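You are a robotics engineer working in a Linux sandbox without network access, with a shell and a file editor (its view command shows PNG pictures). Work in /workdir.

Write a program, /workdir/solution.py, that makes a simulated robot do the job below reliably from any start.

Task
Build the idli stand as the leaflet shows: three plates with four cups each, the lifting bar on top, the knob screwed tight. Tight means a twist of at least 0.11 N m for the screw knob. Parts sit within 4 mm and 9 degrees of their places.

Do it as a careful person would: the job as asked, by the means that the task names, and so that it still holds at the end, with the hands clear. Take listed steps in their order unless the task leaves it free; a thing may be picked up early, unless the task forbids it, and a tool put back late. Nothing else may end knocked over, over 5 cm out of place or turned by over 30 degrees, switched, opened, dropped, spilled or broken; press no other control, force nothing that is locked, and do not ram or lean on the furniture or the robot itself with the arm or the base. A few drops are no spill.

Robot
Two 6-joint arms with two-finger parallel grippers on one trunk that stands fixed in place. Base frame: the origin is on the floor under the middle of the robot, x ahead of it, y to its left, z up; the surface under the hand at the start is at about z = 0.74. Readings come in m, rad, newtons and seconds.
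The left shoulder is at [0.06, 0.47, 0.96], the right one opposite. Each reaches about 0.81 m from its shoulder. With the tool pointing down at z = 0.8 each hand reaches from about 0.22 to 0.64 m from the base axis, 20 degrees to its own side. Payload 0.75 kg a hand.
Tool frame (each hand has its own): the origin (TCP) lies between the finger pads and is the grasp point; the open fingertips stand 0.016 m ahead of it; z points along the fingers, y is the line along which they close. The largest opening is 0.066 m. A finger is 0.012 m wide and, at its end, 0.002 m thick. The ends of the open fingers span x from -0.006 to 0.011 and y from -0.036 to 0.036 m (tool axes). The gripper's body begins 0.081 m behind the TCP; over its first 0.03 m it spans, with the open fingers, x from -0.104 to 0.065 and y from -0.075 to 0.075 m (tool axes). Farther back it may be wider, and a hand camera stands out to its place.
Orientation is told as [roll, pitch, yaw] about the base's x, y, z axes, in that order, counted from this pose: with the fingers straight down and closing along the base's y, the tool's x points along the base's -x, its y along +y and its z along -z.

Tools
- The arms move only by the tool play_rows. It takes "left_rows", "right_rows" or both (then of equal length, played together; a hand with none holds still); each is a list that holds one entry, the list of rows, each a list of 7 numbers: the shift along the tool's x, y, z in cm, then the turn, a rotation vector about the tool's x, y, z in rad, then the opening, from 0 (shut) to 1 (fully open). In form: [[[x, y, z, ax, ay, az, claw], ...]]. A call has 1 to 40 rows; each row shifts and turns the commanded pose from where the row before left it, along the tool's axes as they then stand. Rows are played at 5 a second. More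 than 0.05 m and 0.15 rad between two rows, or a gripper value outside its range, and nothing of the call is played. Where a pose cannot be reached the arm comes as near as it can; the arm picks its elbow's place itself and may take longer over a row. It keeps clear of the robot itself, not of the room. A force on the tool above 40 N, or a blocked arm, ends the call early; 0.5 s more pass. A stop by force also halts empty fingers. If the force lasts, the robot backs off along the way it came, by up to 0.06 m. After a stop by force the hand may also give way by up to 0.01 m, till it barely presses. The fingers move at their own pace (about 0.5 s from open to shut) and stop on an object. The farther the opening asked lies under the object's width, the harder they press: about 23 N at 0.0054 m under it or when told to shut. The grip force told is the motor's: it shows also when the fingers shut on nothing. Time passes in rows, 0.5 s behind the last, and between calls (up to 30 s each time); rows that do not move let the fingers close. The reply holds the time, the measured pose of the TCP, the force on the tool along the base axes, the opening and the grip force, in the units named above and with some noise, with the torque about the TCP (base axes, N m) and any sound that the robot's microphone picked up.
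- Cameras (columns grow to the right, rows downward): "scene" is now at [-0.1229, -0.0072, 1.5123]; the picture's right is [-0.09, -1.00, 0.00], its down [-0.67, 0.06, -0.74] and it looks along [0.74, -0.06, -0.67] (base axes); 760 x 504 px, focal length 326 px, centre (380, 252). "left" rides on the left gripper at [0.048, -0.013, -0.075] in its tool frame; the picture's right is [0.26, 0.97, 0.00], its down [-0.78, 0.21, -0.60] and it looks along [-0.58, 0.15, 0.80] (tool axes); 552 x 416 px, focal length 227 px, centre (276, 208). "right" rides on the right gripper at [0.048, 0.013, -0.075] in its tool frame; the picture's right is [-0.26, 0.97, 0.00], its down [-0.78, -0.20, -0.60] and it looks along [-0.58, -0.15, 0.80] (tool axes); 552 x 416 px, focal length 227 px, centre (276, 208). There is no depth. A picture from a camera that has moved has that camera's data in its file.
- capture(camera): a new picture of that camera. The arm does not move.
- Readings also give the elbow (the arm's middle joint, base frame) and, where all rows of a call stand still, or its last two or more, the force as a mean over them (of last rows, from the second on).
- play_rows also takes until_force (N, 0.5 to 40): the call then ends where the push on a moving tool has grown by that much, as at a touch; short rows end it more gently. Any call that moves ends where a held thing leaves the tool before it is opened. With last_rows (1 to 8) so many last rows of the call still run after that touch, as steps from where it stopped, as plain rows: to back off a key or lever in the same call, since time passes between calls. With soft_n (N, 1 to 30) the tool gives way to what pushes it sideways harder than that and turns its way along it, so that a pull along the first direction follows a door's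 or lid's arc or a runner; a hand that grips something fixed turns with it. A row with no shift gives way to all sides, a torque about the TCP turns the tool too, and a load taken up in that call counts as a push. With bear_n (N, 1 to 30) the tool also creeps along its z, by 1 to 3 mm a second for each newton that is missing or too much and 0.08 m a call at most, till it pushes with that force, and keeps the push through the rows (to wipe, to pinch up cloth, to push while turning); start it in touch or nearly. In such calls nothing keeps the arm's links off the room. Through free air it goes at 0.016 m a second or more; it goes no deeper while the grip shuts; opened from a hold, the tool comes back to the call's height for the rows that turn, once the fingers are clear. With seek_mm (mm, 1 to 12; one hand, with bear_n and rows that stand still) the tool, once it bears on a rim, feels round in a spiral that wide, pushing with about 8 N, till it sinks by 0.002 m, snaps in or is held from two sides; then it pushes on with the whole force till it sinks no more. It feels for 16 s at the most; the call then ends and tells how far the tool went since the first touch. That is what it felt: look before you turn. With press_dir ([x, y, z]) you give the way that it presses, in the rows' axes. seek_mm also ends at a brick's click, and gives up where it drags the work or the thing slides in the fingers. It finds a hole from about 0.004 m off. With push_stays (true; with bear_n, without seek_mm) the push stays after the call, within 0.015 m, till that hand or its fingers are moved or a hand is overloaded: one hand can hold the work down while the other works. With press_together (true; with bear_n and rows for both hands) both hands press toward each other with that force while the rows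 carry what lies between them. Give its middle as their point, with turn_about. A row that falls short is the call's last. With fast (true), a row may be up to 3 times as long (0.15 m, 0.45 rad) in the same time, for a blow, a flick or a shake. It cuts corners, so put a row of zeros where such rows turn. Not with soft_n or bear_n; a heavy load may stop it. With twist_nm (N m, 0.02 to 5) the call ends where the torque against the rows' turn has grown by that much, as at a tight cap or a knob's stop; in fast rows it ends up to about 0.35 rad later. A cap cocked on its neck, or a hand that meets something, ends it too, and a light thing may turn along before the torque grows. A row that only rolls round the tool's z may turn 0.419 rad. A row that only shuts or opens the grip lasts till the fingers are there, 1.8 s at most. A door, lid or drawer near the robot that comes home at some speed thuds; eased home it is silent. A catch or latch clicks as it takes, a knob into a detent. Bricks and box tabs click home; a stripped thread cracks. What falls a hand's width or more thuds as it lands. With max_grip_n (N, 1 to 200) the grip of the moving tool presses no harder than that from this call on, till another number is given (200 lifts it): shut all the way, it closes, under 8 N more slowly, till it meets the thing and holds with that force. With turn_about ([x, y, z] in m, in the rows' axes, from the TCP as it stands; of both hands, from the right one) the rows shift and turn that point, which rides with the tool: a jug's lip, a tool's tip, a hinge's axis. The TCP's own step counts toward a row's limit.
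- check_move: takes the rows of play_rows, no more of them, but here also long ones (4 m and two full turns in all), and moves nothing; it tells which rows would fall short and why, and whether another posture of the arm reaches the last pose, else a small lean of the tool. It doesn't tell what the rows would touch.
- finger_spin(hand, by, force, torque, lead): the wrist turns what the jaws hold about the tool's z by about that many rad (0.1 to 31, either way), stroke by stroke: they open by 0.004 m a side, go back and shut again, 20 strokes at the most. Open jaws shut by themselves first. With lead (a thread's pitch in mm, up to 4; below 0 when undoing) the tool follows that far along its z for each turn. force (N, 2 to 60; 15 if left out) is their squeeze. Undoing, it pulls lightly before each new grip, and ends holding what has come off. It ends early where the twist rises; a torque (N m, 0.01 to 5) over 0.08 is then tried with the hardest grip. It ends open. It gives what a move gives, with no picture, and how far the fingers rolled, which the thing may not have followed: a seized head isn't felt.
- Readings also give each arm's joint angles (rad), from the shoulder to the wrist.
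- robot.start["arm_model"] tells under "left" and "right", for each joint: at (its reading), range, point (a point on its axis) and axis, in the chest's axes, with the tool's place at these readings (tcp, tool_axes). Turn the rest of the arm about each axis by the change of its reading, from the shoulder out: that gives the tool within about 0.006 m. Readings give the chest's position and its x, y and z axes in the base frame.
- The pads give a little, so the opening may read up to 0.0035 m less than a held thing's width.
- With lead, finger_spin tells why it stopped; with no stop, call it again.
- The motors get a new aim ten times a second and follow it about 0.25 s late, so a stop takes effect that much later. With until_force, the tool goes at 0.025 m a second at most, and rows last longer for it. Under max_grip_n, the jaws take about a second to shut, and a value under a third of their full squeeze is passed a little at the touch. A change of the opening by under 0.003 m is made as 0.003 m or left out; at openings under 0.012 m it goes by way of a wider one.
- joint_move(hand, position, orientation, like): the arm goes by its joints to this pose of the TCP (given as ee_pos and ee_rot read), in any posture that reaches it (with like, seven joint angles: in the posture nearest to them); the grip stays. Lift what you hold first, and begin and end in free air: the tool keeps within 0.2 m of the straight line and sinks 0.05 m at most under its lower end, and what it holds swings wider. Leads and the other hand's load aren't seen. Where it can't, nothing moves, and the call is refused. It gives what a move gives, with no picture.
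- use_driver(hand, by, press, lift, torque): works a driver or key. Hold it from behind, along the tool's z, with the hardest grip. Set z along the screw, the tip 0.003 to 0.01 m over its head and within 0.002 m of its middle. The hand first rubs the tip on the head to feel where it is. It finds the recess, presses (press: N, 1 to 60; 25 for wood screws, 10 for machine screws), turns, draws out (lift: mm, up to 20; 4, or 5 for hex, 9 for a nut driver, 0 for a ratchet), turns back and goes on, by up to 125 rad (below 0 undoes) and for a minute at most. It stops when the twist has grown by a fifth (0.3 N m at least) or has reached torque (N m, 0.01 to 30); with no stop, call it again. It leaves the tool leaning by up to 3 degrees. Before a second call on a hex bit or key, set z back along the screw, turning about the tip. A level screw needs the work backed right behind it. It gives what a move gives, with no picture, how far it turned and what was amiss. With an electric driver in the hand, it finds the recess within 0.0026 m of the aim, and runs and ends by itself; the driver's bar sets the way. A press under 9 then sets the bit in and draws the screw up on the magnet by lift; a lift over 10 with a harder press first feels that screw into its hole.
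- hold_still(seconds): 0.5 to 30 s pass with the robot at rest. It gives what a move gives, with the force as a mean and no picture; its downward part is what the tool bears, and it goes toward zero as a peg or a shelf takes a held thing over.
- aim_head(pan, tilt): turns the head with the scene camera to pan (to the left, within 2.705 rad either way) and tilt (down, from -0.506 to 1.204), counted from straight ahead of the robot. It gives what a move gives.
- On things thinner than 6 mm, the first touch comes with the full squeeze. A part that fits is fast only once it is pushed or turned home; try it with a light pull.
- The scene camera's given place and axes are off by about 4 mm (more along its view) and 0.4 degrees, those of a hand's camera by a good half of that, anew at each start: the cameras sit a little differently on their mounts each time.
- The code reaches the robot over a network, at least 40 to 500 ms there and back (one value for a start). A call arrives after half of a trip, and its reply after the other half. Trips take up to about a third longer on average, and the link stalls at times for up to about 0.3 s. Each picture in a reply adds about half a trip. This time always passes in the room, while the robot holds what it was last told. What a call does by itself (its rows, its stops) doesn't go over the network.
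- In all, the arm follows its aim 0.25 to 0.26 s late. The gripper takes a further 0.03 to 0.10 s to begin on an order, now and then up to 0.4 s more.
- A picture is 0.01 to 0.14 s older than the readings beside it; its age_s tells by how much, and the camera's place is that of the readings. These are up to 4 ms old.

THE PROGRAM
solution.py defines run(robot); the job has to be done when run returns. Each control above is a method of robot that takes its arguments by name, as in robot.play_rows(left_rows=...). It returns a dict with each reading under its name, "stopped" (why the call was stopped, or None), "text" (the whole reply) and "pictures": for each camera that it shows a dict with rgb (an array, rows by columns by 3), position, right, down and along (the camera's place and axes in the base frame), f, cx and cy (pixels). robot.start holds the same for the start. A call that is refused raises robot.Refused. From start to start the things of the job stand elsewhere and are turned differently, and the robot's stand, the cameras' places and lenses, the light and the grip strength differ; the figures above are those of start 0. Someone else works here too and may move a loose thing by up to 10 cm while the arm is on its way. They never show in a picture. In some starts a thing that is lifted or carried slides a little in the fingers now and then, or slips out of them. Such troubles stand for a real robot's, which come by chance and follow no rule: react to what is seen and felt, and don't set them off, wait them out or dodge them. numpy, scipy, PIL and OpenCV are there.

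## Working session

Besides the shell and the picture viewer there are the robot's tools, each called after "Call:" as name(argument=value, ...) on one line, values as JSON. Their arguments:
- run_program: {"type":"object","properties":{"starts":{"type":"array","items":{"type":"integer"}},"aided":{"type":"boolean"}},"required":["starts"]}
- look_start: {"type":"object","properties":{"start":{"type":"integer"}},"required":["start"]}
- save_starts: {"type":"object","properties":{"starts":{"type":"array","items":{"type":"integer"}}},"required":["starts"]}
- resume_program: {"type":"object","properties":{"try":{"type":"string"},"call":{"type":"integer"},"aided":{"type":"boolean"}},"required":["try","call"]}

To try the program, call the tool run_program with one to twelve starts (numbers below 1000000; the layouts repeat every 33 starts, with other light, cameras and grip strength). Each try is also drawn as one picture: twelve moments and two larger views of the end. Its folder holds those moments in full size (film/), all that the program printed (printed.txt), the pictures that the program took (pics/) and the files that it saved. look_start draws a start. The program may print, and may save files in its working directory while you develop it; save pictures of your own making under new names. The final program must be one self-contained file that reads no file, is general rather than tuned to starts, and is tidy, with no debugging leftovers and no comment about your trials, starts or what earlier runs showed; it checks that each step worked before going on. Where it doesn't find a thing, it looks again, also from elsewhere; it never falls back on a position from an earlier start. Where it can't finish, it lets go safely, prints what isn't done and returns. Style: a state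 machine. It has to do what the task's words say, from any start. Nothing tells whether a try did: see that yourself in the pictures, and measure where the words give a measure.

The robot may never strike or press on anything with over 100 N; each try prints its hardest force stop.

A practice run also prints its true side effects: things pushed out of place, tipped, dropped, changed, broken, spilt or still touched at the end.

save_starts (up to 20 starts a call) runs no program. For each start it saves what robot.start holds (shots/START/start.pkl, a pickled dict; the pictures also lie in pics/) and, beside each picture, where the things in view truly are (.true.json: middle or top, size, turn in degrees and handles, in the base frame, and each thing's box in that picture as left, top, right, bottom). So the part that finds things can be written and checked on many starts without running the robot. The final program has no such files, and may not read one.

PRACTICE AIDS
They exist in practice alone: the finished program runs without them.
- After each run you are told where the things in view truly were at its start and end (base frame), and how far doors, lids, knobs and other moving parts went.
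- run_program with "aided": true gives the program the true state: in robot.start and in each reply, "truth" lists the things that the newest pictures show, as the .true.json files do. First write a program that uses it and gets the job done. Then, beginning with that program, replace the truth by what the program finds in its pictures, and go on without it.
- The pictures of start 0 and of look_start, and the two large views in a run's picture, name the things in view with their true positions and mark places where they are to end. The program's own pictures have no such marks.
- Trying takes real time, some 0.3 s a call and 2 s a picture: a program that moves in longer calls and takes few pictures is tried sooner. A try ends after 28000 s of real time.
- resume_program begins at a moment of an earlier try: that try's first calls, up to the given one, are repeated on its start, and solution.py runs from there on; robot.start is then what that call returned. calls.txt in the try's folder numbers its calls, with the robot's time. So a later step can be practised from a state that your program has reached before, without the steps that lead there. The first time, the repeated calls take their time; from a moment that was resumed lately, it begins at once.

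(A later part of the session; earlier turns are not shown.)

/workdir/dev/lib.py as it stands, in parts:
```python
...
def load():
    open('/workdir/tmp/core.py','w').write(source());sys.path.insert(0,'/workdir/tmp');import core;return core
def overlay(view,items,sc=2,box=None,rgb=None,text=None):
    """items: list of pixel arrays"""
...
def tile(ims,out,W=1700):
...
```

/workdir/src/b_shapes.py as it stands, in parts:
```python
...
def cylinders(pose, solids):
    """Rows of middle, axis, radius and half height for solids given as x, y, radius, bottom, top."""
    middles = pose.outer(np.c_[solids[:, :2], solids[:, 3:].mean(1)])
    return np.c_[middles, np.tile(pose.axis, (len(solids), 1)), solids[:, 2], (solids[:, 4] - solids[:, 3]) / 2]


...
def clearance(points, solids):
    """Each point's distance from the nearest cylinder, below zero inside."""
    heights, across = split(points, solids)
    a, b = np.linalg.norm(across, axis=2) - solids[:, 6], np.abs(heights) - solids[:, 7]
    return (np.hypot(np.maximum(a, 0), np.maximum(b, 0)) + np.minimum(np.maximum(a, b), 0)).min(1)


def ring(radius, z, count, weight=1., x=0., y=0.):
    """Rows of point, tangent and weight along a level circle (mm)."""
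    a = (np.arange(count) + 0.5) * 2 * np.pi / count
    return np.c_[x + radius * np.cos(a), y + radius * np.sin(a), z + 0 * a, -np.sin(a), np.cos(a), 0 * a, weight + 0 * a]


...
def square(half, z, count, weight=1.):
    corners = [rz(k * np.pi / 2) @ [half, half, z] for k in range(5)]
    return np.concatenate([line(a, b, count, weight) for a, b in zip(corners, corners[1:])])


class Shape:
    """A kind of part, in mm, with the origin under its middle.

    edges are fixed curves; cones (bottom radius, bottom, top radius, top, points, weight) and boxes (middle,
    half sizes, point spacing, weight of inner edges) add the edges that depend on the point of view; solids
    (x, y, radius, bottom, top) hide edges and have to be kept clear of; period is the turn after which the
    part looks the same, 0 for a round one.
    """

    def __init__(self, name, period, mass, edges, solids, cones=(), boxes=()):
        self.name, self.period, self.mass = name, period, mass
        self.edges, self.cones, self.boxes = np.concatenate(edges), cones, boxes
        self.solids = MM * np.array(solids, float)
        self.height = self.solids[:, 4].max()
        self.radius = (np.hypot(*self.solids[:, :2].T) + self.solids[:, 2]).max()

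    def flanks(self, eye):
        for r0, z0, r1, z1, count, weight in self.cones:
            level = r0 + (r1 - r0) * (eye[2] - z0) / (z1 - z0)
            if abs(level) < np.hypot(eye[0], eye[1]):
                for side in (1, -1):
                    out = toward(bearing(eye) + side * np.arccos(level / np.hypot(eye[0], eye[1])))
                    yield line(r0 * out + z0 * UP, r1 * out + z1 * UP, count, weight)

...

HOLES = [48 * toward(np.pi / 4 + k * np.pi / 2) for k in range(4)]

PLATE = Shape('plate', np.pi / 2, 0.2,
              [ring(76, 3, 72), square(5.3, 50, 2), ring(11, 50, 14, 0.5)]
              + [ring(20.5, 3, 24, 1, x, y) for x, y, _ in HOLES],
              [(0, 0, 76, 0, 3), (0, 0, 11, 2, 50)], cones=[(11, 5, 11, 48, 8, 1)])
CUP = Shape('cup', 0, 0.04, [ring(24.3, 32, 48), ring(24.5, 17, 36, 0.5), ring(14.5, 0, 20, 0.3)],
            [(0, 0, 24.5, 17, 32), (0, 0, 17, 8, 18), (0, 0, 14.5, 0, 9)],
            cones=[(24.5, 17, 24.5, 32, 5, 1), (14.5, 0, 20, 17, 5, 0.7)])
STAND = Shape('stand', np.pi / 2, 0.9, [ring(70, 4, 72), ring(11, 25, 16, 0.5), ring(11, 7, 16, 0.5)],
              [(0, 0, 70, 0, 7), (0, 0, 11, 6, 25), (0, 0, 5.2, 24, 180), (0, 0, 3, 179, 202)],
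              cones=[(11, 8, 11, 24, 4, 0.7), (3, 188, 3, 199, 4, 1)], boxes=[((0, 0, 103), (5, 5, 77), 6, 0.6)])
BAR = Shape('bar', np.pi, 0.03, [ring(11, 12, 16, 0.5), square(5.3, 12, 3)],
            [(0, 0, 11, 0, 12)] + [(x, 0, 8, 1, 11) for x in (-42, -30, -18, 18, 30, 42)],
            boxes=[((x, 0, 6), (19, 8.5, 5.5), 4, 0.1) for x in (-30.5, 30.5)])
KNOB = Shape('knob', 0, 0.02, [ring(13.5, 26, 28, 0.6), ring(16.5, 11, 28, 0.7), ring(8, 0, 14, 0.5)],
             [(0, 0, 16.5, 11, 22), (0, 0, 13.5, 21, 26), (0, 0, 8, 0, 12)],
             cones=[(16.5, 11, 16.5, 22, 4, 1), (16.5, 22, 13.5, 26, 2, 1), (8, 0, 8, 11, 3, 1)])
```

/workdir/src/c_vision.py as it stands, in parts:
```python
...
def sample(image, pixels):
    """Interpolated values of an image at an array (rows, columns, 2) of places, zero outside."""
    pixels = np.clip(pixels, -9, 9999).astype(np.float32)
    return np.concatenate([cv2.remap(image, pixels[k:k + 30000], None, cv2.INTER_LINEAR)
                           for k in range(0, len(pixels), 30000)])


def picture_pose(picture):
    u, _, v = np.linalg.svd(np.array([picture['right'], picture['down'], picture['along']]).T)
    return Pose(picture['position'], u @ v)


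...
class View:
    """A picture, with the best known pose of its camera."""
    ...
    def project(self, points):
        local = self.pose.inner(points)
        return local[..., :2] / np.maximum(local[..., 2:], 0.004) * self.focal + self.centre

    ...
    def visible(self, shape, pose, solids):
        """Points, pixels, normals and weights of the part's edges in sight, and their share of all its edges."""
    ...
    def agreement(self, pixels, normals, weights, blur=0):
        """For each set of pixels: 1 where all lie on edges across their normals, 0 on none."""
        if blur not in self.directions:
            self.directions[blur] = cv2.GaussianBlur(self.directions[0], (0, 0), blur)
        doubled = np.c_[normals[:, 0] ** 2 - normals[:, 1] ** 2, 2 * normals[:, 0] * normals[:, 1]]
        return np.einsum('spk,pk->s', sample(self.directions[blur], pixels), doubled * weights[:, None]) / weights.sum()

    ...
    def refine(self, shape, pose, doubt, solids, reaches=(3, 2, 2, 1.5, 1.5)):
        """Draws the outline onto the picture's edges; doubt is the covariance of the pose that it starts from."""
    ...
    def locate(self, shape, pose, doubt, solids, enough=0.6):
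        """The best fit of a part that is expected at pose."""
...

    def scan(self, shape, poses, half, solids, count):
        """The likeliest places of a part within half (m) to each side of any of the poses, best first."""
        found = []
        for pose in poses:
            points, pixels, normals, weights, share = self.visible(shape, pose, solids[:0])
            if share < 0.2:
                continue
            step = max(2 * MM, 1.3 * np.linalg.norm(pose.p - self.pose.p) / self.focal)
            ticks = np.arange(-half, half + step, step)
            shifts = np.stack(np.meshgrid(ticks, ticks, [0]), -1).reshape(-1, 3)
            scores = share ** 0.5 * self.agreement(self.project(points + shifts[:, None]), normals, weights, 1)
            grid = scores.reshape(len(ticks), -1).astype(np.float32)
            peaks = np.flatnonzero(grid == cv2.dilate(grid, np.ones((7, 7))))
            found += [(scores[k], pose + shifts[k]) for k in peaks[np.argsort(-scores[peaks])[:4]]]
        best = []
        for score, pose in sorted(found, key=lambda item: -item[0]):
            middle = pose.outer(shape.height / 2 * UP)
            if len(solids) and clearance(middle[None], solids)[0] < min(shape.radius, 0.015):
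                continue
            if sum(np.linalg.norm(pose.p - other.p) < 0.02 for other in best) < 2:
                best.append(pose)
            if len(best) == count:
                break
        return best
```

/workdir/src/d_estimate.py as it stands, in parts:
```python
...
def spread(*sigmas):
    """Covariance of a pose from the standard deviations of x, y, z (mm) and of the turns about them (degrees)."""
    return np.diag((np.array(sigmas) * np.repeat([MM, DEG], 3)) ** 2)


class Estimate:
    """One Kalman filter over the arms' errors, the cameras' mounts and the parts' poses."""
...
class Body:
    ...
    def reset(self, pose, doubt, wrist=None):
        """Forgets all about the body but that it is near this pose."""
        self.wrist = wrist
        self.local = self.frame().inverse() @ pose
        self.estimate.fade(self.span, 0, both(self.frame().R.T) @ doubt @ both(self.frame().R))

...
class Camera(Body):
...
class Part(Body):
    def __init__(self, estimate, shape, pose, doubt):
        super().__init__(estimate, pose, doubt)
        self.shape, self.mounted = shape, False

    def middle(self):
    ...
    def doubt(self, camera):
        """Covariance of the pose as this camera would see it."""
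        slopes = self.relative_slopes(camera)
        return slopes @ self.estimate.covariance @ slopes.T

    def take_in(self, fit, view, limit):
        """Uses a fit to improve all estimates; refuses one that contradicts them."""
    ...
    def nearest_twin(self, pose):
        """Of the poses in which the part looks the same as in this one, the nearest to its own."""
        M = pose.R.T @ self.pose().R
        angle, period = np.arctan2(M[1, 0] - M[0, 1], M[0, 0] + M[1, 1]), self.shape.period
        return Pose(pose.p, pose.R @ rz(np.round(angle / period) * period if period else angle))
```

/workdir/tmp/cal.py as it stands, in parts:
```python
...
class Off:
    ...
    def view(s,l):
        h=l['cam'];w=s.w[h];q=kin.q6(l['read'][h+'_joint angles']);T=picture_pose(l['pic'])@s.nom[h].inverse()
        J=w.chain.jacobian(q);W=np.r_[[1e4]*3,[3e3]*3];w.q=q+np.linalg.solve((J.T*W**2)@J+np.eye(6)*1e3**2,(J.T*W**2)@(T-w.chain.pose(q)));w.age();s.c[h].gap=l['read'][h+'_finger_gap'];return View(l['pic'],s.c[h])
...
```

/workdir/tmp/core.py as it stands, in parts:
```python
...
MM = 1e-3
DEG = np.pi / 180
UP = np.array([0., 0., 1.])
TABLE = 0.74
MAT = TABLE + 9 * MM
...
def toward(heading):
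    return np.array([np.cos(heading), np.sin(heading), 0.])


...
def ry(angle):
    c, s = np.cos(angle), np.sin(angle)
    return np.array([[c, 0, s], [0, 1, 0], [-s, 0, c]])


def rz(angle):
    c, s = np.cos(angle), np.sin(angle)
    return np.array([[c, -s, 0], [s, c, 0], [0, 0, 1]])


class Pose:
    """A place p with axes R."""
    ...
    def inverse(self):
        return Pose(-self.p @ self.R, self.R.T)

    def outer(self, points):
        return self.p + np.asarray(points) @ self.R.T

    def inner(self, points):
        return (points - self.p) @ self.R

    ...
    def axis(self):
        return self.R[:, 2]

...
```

View /workdir/tmp/a.png

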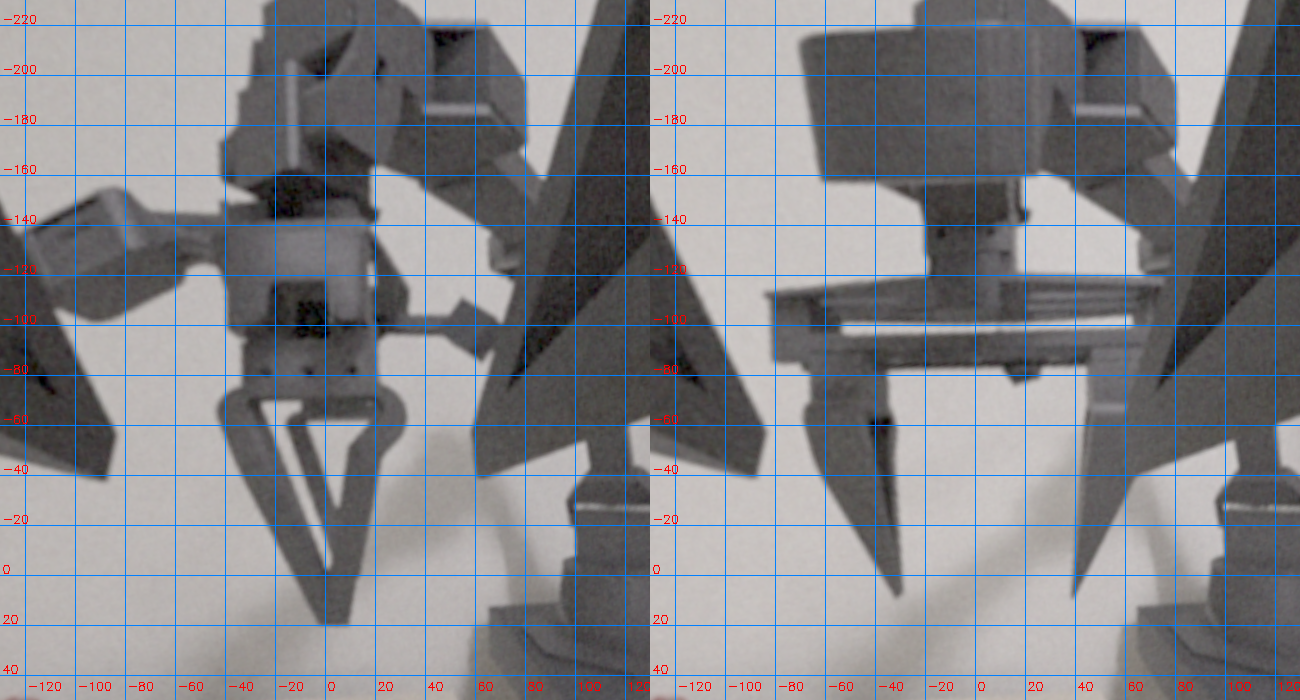

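```bash
cd /workdir && python - <<'E'
import re
s=open('src/b_shapes.py').read()
i=s.index('HOLES = ')
s=s[:i]+'''HOLES = [48 * toward(np.pi / 4 + k * np.pi / 2) for k in range(4)]

PLATE = Shape('plate', np.pi / 2, 0.2,
              [ring(76, 3, 72), square(5.3, 50, 2), ring(11, 50, 14, 0.5)]
              + [ring(20.5, 3, 24, 1, x, y) for x, y, _ in HOLES],
              [(0, 0, 76, 0, 3), (0, 0, 11, 2, 50)], cones=[(11, 5, 11, 48, 8, 1)])
CUP = Shape('cup', 0, 0.04, [ring(24.3, 32, 48), ring(24.5, 18, 36, 0.6), ring(16, 0, 20, 0.4)],
            [(0, 0, 24.5, 18, 32), (0, 0, 18, 8, 19), (0, 0, 16, 0, 9)],
            cones=[(24.5, 18, 24.5, 32, 5, 1), (16, 0, 20, 18, 5, 0.7)], tilts=(0, 64, 180))
STAND = Shape('stand', np.pi / 2, 0.9, [ring(69.7, 4.3, 72), ring(12, 25, 16, 0.5), ring(13, 6, 16, 0.5)],
              [(0, 0, 69.7, 0, 4.3), (0, 0, 12, 4, 25), (0, 0, 5.2, 24, 182), (0, 0, 3, 181, 202)],
              cones=[(13, 7, 12, 24, 4, 0.7), (2.8, 189, 2.8, 199, 4, 1)], boxes=[((0, 0, 103.5), (4.9, 4.9, 78.5), 6, 0.6)])
BAR = Shape('bar', np.pi, 0.03, [ring(11, 14, 16, 0.5), ring(11, 0, 16, 0.5), square(5.3, 14, 3)],
            [(0, 0, 11, 0, 14)] + [(x, 0, 7.5, 2, 12) for x in (-42, -30, -18, 18, 30, 42)],
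            boxes=[((x, 0, 7), (19.2, 8.5, 5), 4, 0.1) for x in (-30.2, 30.2)], dark=True)
KNOB = Shape('knob', 0, 0.02, [ring(13.5, 26, 28, 0.6), ring(16, 9, 28, 0.7), ring(8, 0, 14, 0.5)],
             [(0, 0, 16, 9, 22), (0, 0, 13.5, 21, 26), (0, 0, 8, 0, 10)],
             cones=[(16, 9, 16, 22, 4, 1), (16, 22, 13.5, 26, 2, 1), (8, 0, 8, 9, 3, 1)], tilts=(0, 90, 180), dark=True)
'''
s=s.replace("""    part looks the same, 0 for a round one.
    \"\"\"

    def __init__(self, name, period, mass, edges, solids, cones=(), boxes=()):
        self.name, self.period, self.mass = name, period, mass
""","""    part looks the same, 0 for a round one; tilts (degrees) are the ways in which it may lie.
    \"\"\"

    def __init__(self, name, period, mass, edges, solids, cones=(), boxes=(), tilts=(0,), dark=False):
        self.name, self.period, self.mass, self.tilts, self.dark = name, period, mass, tilts, dark
""")
s=s.replace("""    def flanks(self, eye):""","""    def lowest(self, pose):
        solids = cylinders(pose, self.solids)
        return (solids[:, 2] - solids[:, 7] * np.cos(pose.tilt).__abs__() - solids[:, 6] * np.sin(pose.tilt)).min()

    def resting(self, place, R):
        \"\"\"The pose with these axes in which the part lies on a surface, its middle over place.\"\"\"
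        pose = Pose(place - self.height / 2 * R[:, 2], R)
        return pose + (place[2] - self.lowest(pose)) * UP

    def attitudes(self, tilt):
        \"\"\"Axes for all the ways in which the part may be turned at a tilt (degrees).\"\"\"
        turns = np.arange(0, self.period or 0.1, 11.25 * DEG) if tilt % 180 == 0 else np.arange(16) * np.pi / 8
        return [rz(angle) @ ry(tilt * DEG) for angle in turns]

    def flanks(self, eye):""").replace("np.cos(pose.tilt).__abs__()","abs(pose.axis[2])")
open('src/b_shapes.py','w').write(s)
s=open('src/c_vision.py').read()
i=s.index('    def scan(')
s=s[:i]+'''    def colour(self, points):
        return sample(self.image, self.project(points)[None])[0]

    def has_tone(self, shape, pose):
        """Tells whether the picture is as black, or as pale, as the part is where it would cover it."""
        around = [0.4 * shape.radius * toward(k * np.pi / 2) for k in range(4)]
        points = np.concatenate([cylinders(pose, shape.solids)[:, :3], pose.outer(around) + shape.height / 2 * pose.axis])
        colour = np.median(self.colour(points if shape is not BAR else points[:-4]), axis=0)
        return colour.max() < 85 if shape.dark else colour.min() > 60 and np.ptp(colour) < 0.45 * colour.max()

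    def scan(self, shape, poses, half, solids, count):
        """The likeliest places of a part within half (m) to each side of any of the poses, best first."""
        found = []
        for pose in poses:
            points, _, normals, weights, share = self.visible(shape, pose, solids[:0])
            if share < 0.2:
                continue
            some = slice(None, None, 1 + len(points) // 56)
            step = max(2 * MM, 1.2 * np.linalg.norm(pose.p - self.pose.p) / self.focal)
            ticks = np.arange(-half, half + step, step)
            shifts = np.stack(np.meshgrid(ticks, ticks, [0]), -1).reshape(-1, 3)
            local = np.float32(self.pose.inner(points[some])) + np.float32(shifts @ self.pose.R)[:, None]
            pixels = local[..., :2] * (self.focal / np.maximum(local[..., 2:], 0.004)) + np.float32(self.centre)
            scores = self.agreement(pixels, normals[some], weights[some], 0.8)
            grid = scores.reshape(len(ticks), -1).astype(np.float32)
            peaks = np.flatnonzero((grid == cv2.dilate(grid, np.ones((7, 7)))) & (grid > 0.15))
            found += [(scores[k], pose + shifts[k]) for k in peaks[np.argsort(-scores[peaks])[:3]]]
        best = []
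        for _, pose in sorted(found, key=lambda item: -item[0])[:30 * count]:
            middle = pose.outer(shape.height / 2 * UP)
            taken = len(solids) and clearance(middle[None], solids)[0] < 0.008
            twins = sum(np.linalg.norm(middle - other.outer(shape.height / 2 * UP)) < 0.02 for other in best)
            if not taken and twins < 3 and self.has_tone(shape, pose):
                best.append(pose)
            if len(best) == count:
                break
        return best
'''
open('src/c_vision.py','w').write(s)
s=open('src/d_estimate.py').read()
s=s.replace('''    def __init__(self, estimate, shape, pose, doubt):
        super().__init__(estimate, pose, doubt)
        self.shape, self.mounted = shape, False
''','''    def __init__(self, estimate, shape):
        super().__init__(estimate, Pose(), np.eye(6))
        self.shape, self.known, self.mounted = shape, False, False
''')
open('src/d_estimate.py','w').write(s)
E
sed -i 's/p=Part(s.e,sh,truth_pose(t),\(.*\));p.t=t/p=Part(s.e,sh);p.reset(truth_pose(t),\1);p.t=t/' tmp/cal.py
cat > src/e_room.py <<'E'

FLAT = spread(10, 10, 0.1, 0.03, 0.03, 25)
LOOSE = spread(8, 8, 4, 10, 10, 12)
SURE = 0.5


class Room:
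    """The mats and the parts, as far as they have been seen."""

    def __init__(self):
        self.estimate, self.mats = Estimate(), []
        shapes = [STAND] + [PLATE] * 3 + [BAR, KNOB] + [CUP] * 12
        self.parts = [Part(self.estimate, shape) for shape in shapes]
        self.stand, self.bar, self.knob = self.parts[0], self.parts[4], self.parts[5]

    def loose(self, shape):
        return [part for part in self.parts if part.shape is shape and part.known and not part.mounted]

    def solids(self, *without):
        kept = [part.solids() for part in self.parts if part.known and part not in without]
        return np.concatenate([np.zeros((0, 8)), *kept])

    def find_mats(self, view):
        """Finds the green and the blue mat; each is kept as its least and greatest x and y."""
        xs, ys = np.arange(0.15, 0.9, 0.002), np.arange(-0.65, 0.65, 0.002)
        grid = np.stack(np.meshgrid(xs, ys, [MAT], indexing='ij'), -1)[:, :, 0]
        plan = sample(view.image, view.project(grid))
        red, green, blue = np.moveaxis(plan / np.median(plan[plan.min(2) > 130], axis=0), 2, 0)
        self.mats = []
        for mask in ((green > 1.2 * red) & (green > 1.12 * blue), (blue > 1.5 * red) & (blue > 1.15 * green)):
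            mask = cv2.morphologyEx(np.uint8(mask & (green > 0.15)), cv2.MORPH_OPEN, np.ones((2, 2)))
            count, labels = cv2.connectedComponents(cv2.dilate(mask, np.ones((15, 15))))
            sizes = np.bincount(labels[mask > 0], minlength=count)
            if sizes.max() > 2000:
                i, j = np.nonzero((labels == sizes.argmax()) & (mask > 0))
                self.mats.append(np.percentile(np.c_[xs[i], ys[j]], [0.1, 99.9], axis=0))
        return len(self.mats) == 2

    def inside_mat(self, point):
        """How far a point lies inside a mat's edge, below zero outside."""
        return max(min(*(point[:2] - low), *(high - point[:2])) for low, high in self.mats)

    def surface(self, point):
        return np.r_[point[:2], MAT if self.inside_mat(point) > 0 else TABLE]

    def accept(self, part, fit, view):
        """Takes in a good fit; a part that isn't where it was thought to be starts anew where it is seen."""
        if not (part.known and part.take_in(fit, view, 35)):
            seen = view.camera.pose() @ view.pose.inverse() @ fit.pose
            if part is self.stand:
                seen = Pose([*seen.p[:2], TABLE], rz(seen.yaw))
            part.reset(part.nearest_twin(seen) if part.known else seen, FLAT if part is self.stand else LOOSE, part.wrist)
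            part.known = True
            part.take_in(fit, view, 35)
        view.pose = view.camera.pose()

    def check(self, view, part, slack=spread(1, 1, 1, 1, 1, 1)):
        """Looks for a known part where it should be.  Tells True, False, or None where it is out of sight."""
        solids = self.solids(part)
        if view.visible(part.shape, part.pose(), solids)[4] < 0.25:
            return None
        fit = view.locate(part.shape, part.pose(), 2 * part.doubt(view.camera) + slack, solids)
        if fit.quality > SURE and fit.share > 0.2:
            self.accept(part, fit, view)
            return True
        return False

    def discover(self, view, shape, low, high, tilts):
        """Looks for the parts of a shape whose places are not known, between two corners of the table."""
        missing = [part for part in self.parts if part.shape is shape and not part.known]
        if not missing:
            return
        centres = [np.array([x, y, 0]) for x in np.arange(low[0] + 0.04, high[0] + 0.04, 0.08)
                   for y in np.arange(low[1] + 0.04, high[1] + 0.04, 0.08)]
        places = [centre + TABLE * UP if shape is STAND else self.surface(centre) for centre in centres]
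        fits = []
        for tilt in tilts:
            poses = [shape.resting(place, R) for place in places for R in shape.attitudes(tilt)]
            for pose in view.scan(shape, poses, 0.04, self.solids(), 3 * len(missing) + 5):
                if shape is not STAND:
                    pose = self.settled(shape, pose, view)
                fits.append(view.refine(shape, pose, FLAT if shape is STAND else LOOSE / 4, self.solids()))
        for fit in sorted(fits, key=lambda f: -f.quality * min(f.share + 0.3, 1)):
            middle = fit.pose.outer(shape.height / 2 * UP)
            free = all(np.linalg.norm(middle - part.middle()) > 0.75 * min(shape.radius, part.shape.radius) + 0.012
                       for part in self.parts if part.known)
            if missing and free and fit.quality > SURE and fit.share > 0.4:
                self.accept(missing.pop(0), fit, view)

    def settled(self, shape, pose, view):
        """The pose moved along the line of sight till the part lies on the surface that is under it."""
        ray = pose.p - view.pose.p
        return pose + ray / ray[2] * (self.surface(pose.p)[2] - shape.lowest(pose))
E
cat > tmp/det.py <<'E'
import sys;sys.path[:0]=['/workdir/dev']
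from lib import *
c=load();from core import *
import time
ims=[];runs=sys.argv[1:] or [f'006_start{s}' for s in range(12)]+['008_start12','008_start23']
for run in runs:
    L=pickle.load(open(f'/workdir/runs/{run}/log.pkl','rb'));l=[l for l in L if l['cam']=='scene'][0];r=Room();t0=time.time()
    cam=Camera(r.estimate,picture_pose(l['pic']),spread(4,4,4,.4,.4,.4));v=View(l['pic'],cam);ok=r.find_mats(v);Q={}
    acc=r.accept
    def a2(p,f,v): Q[p]=f.quality;acc(p,f,v)
    r.accept=a2
    for sh,lo,hi in((STAND,(.3,-.15),(.65,.1)),(PLATE,(.25,.05),(.75,.52)),(BAR,(.22,0),(.7,.5)),(KNOB,(.22,0),(.7,.5)),(CUP,(.22,-.55),(.8,.05))): r.discover(v,sh,lo,hi,sh.tilts[:2] if sh is CUP else (0,))
    out=[]
    for sh in(STAND,PLATE,CUP):
        T=[t for t in l['truth'] if t['name'].endswith(sh.name)];P=[p for p in r.parts if p.shape is sh and p.known];e=[]
        for p in P:
            t=min(T,key=lambda t:np.linalg.norm(p.middle()-t['centre']));d=np.linalg.norm(p.middle()-t['centre'])*1e3;e.append(d)
            if d>12 or abs(p.pose().tilt/DEG-t['tilt'])>12: out.append(f'[{sh.name} d{d:.0f} tilt{p.pose().tilt/DEG:.0f}/{t["tilt"]} q{Q[p]:.2f}]')
        out.append(f'{sh.name} {len(P)} e{np.median(e):.1f} q{min(Q[p] for p in P):.2f}' if P else 'no '+sh.name)
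    print(run,'%.1fs'%(time.time()-t0),np.ravel(r.mats).round(3),*out,[round(float(Q.get(p,0)),2) for p in(r.bar,r.knob)])
    ims.append(cv2.resize(overlay(v,[(v.visible(p.shape,p.pose(),r.solids(p))[1],(0,0,255)) for p in r.parts if p.known],3,'fit'),(850,360),interpolation=cv2.INTER_AREA))
tile(ims[:6],'/workdir/tmp/a.png')
E
python tmp/det.py
```

```text
006_start0 6.0s [ 0.324  0.082  0.648  0.406  0.326 -0.391  0.636 -0.15 ] stand 1 e7.8 q0.69 plate 3 e3.3 q0.80 [cup d13 tilt83/0 q0.84] [cup d7 tilt66/0 q0.84] [cup d6 tilt66/0 q0.76] [cup d5 tilt64/0 q0.71] [cup d11 tilt59/0 q0.70] [cup d16 tilt1/0 q0.64] [cup d314 tilt63/0 q0.63] [cup d13 tilt65/0 q0.63] cup 12 e10.3 q0.63 [0.55, 0.79]
006_start1 6.3s [ 0.284  0.13   0.614  0.46   0.286 -0.346  0.604 -0.102] stand 1 e7.6 q0.67 plate 3 e10.3 q0.75 [cup d29 tilt62/0 q0.66] [cup d12 tilt66/0 q0.61] [cup d117 tilt67/0 q0.60] cup 12 e7.3 q0.55 [0.55, 0.77]
006_start2 5.8s [ 0.272  0.082  0.598  0.408  0.278 -0.394  0.592 -0.15 ] stand 1 e9.1 q0.61 plate 3 e6.7 q0.81 [cup d12 tilt79/0 q0.82] [cup d7 tilt74/0 q0.75] [cup d13 tilt63/0 q0.72] [cup d18 tilt66/0 q0.68] [cup d10 tilt59/0 q0.67] [cup d12 tilt0/0 q0.66] [cup d14 tilt8/18 q0.66] cup 12 e10.5 q0.66 [0.0, 0.81]
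006_start3 7.0s [ 0.272  0.134  0.6    0.46   0.278 -0.346  0.594 -0.1  ] stand 1 e5.2 q0.69 plate 3 e5.9 q0.78 [cup d19 tilt76/0 q0.77] [cup d9 tilt62/0 q0.72] [cup d8 tilt59/0 q0.71] cup 12 e5.0 q0.60 [0.59, 0.73]
006_start4 5.4s [ 0.268  0.128  0.59   0.45   0.268 -0.352  0.586 -0.104] stand 1 e6.4 q0.67 plate 3 e6.6 q0.79 [cup d16 tilt72/0 q0.83] [cup d6 tilt61/0 q0.77] [cup d9 tilt59/0 q0.77] [cup d209 tilt63/0 q0.61] cup 12 e6.9 q0.61 [0.55, 0.72]
006_start5 6.1s [ 0.316  0.08   0.646  0.41   0.32  -0.398  0.64  -0.152] [stand d12 tilt0/0 q0.67] stand 1 e12.2 q0.67 plate 3 e10.5 q0.81 [cup d13 tilt1/0 q0.83] [cup d13 tilt6/0 q0.83] [cup d6 tilt67/0 q0.76] [cup d14 tilt1/0 q0.75] [cup d18 tilt11/0 q0.73] [cup d18 tilt10/0 q0.71] [cup d113 tilt65/0 q0.64] [cup d14 tilt1/0 q0.64] [cup d14 tilt1/0 q0.62] [cup d14 tilt1/0 q0.61] [cup d16 tilt69/63 q0.58] cup 12 e14.2 q0.58 [0.0, 0.79]
006_start6 6.0s [ 0.368  0.062  0.694  0.392  0.372 -0.414  0.686 -0.168] [stand d16 tilt0/0 q0.67] stand 1 e16.4 q0.67 [plate d14 tilt1/0 q0.85] [plate d16 tilt1/0 q0.84] [plate d16 tilt7/6 q0.74] plate 3 e15.6 q0.74 [cup d14 tilt1/0 q0.79] [cup d15 tilt1/0 q0.78] [cup d15 tilt1/0 q0.76] [cup d17 tilt2/0 q0.75] [cup d16 tilt2/0 q0.73] [cup d19 tilt62/0 q0.71] [cup d16 tilt1/0 q0.70] [cup d19 tilt1/0 q0.67] [cup d16 tilt1/0 q0.67] [cup d253 tilt69/0 q0.62] [cup d25 tilt56/0 q0.61] [cup d288 tilt62/0 q0.58] cup 12 e16.4 q0.58 [0.57, 0.79]
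006_start7 4.2s [ 0.27   0.026  0.597  0.356  0.27  -0.468  0.582 -0.22 ] stand 1 e10.3 q0.65 plate 3 e7.8 q0.78 [cup d9 tilt74/0 q0.86] [cup d8 tilt67/0 q0.85] [cup d10 tilt66/0 q0.84] [cup d8 tilt78/0 q0.84] [cup d10 tilt63/0 q0.72] [cup d14 tilt10/0 q0.71] [cup d7 tilt60/0 q0.71] [cup d226 tilt6/0 q0.66] [cup d243 tilt62/0 q0.63] [cup d10 tilt62/0 q0.61] cup 12 e10.3 q0.61 [0.51, 0.71]
006_start8 4.3s [ 0.268  0.12   0.608  0.458  0.284 -0.346  0.598 -0.102] stand 1 e3.2 q0.62 plate 3 e4.6 q0.83 [cup d14 tilt65/0 q0.75] [cup d200 tilt68/0 q0.64] cup 12 e4.3 q0.64 [0.59, 0.63]
006_start9 4.9s [ 0.338  0.074  0.67   0.402  0.332 -0.394  0.648 -0.15 ] stand 1 e4.1 q0.66 plate 3 e5.2 q0.73 [cup d151 tilt64/0 q0.58] cup 12 e4.7 q0.58 [0.54, 0.79]
006_start10 4.7s [ 0.324  0.074  0.648  0.396  0.33  -0.394  0.642 -0.154] stand 1 e2.7 q0.63 [plate d12 tilt0/0 q0.80] [plate d13 tilt1/0 q0.74] plate 3 e12.4 q0.74 [cup d13 tilt59/0 q0.79] [cup d20 tilt71/0 q0.78] [cup d7 tilt63/0 q0.69] [cup d17 tilt60/0 q0.60] cup 12 e3.7 q0.59 [0.0, 0.79]
006_start11 6.4s [ 0.272  0.124  0.6    0.45   0.276 -0.354  0.594 -0.108] stand 1 e5.0 q0.71 plate 3 e4.3 q0.83 [cup d8 tilt59/0 q0.87] [cup d14 tilt68/0 q0.80] [cup d12 tilt66/0 q0.79] [cup d17 tilt72/0 q0.77] [cup d15 tilt57/0 q0.76] [cup d217 tilt63/0 q0.55] [cup d25 tilt57/63 q0.52] cup 12 e9.8 q0.52 [0.63, 0.82]
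008_start12 6.4s [ 0.268  0.134  0.592  0.46   0.274 -0.34   0.586 -0.098] stand 1 e10.6 q0.63 plate 3 e10.2 q0.83 [cup d11 tilt74/0 q0.84] [cup d10 tilt70/0 q0.84] [cup d11 tilt78/0 q0.83] [cup d6 tilt63/0 q0.71] [cup d14 tilt2/0 q0.60] [cup d12 tilt0/0 q0.60] cup 12 e10.4 q0.60 [0.55, 0.69]
008_start23 6.8s [ 0.38   0.078  0.71   0.404  0.378 -0.4    0.702 -0.15 ] stand 1 e4.4 q0.68 plate 3 e4.2 q0.82 [cup d17 tilt61/0 q0.82] [cup d14 tilt65/0 q0.73] cup 12 e6.2 q0.58 [0.53, 0.73]
```

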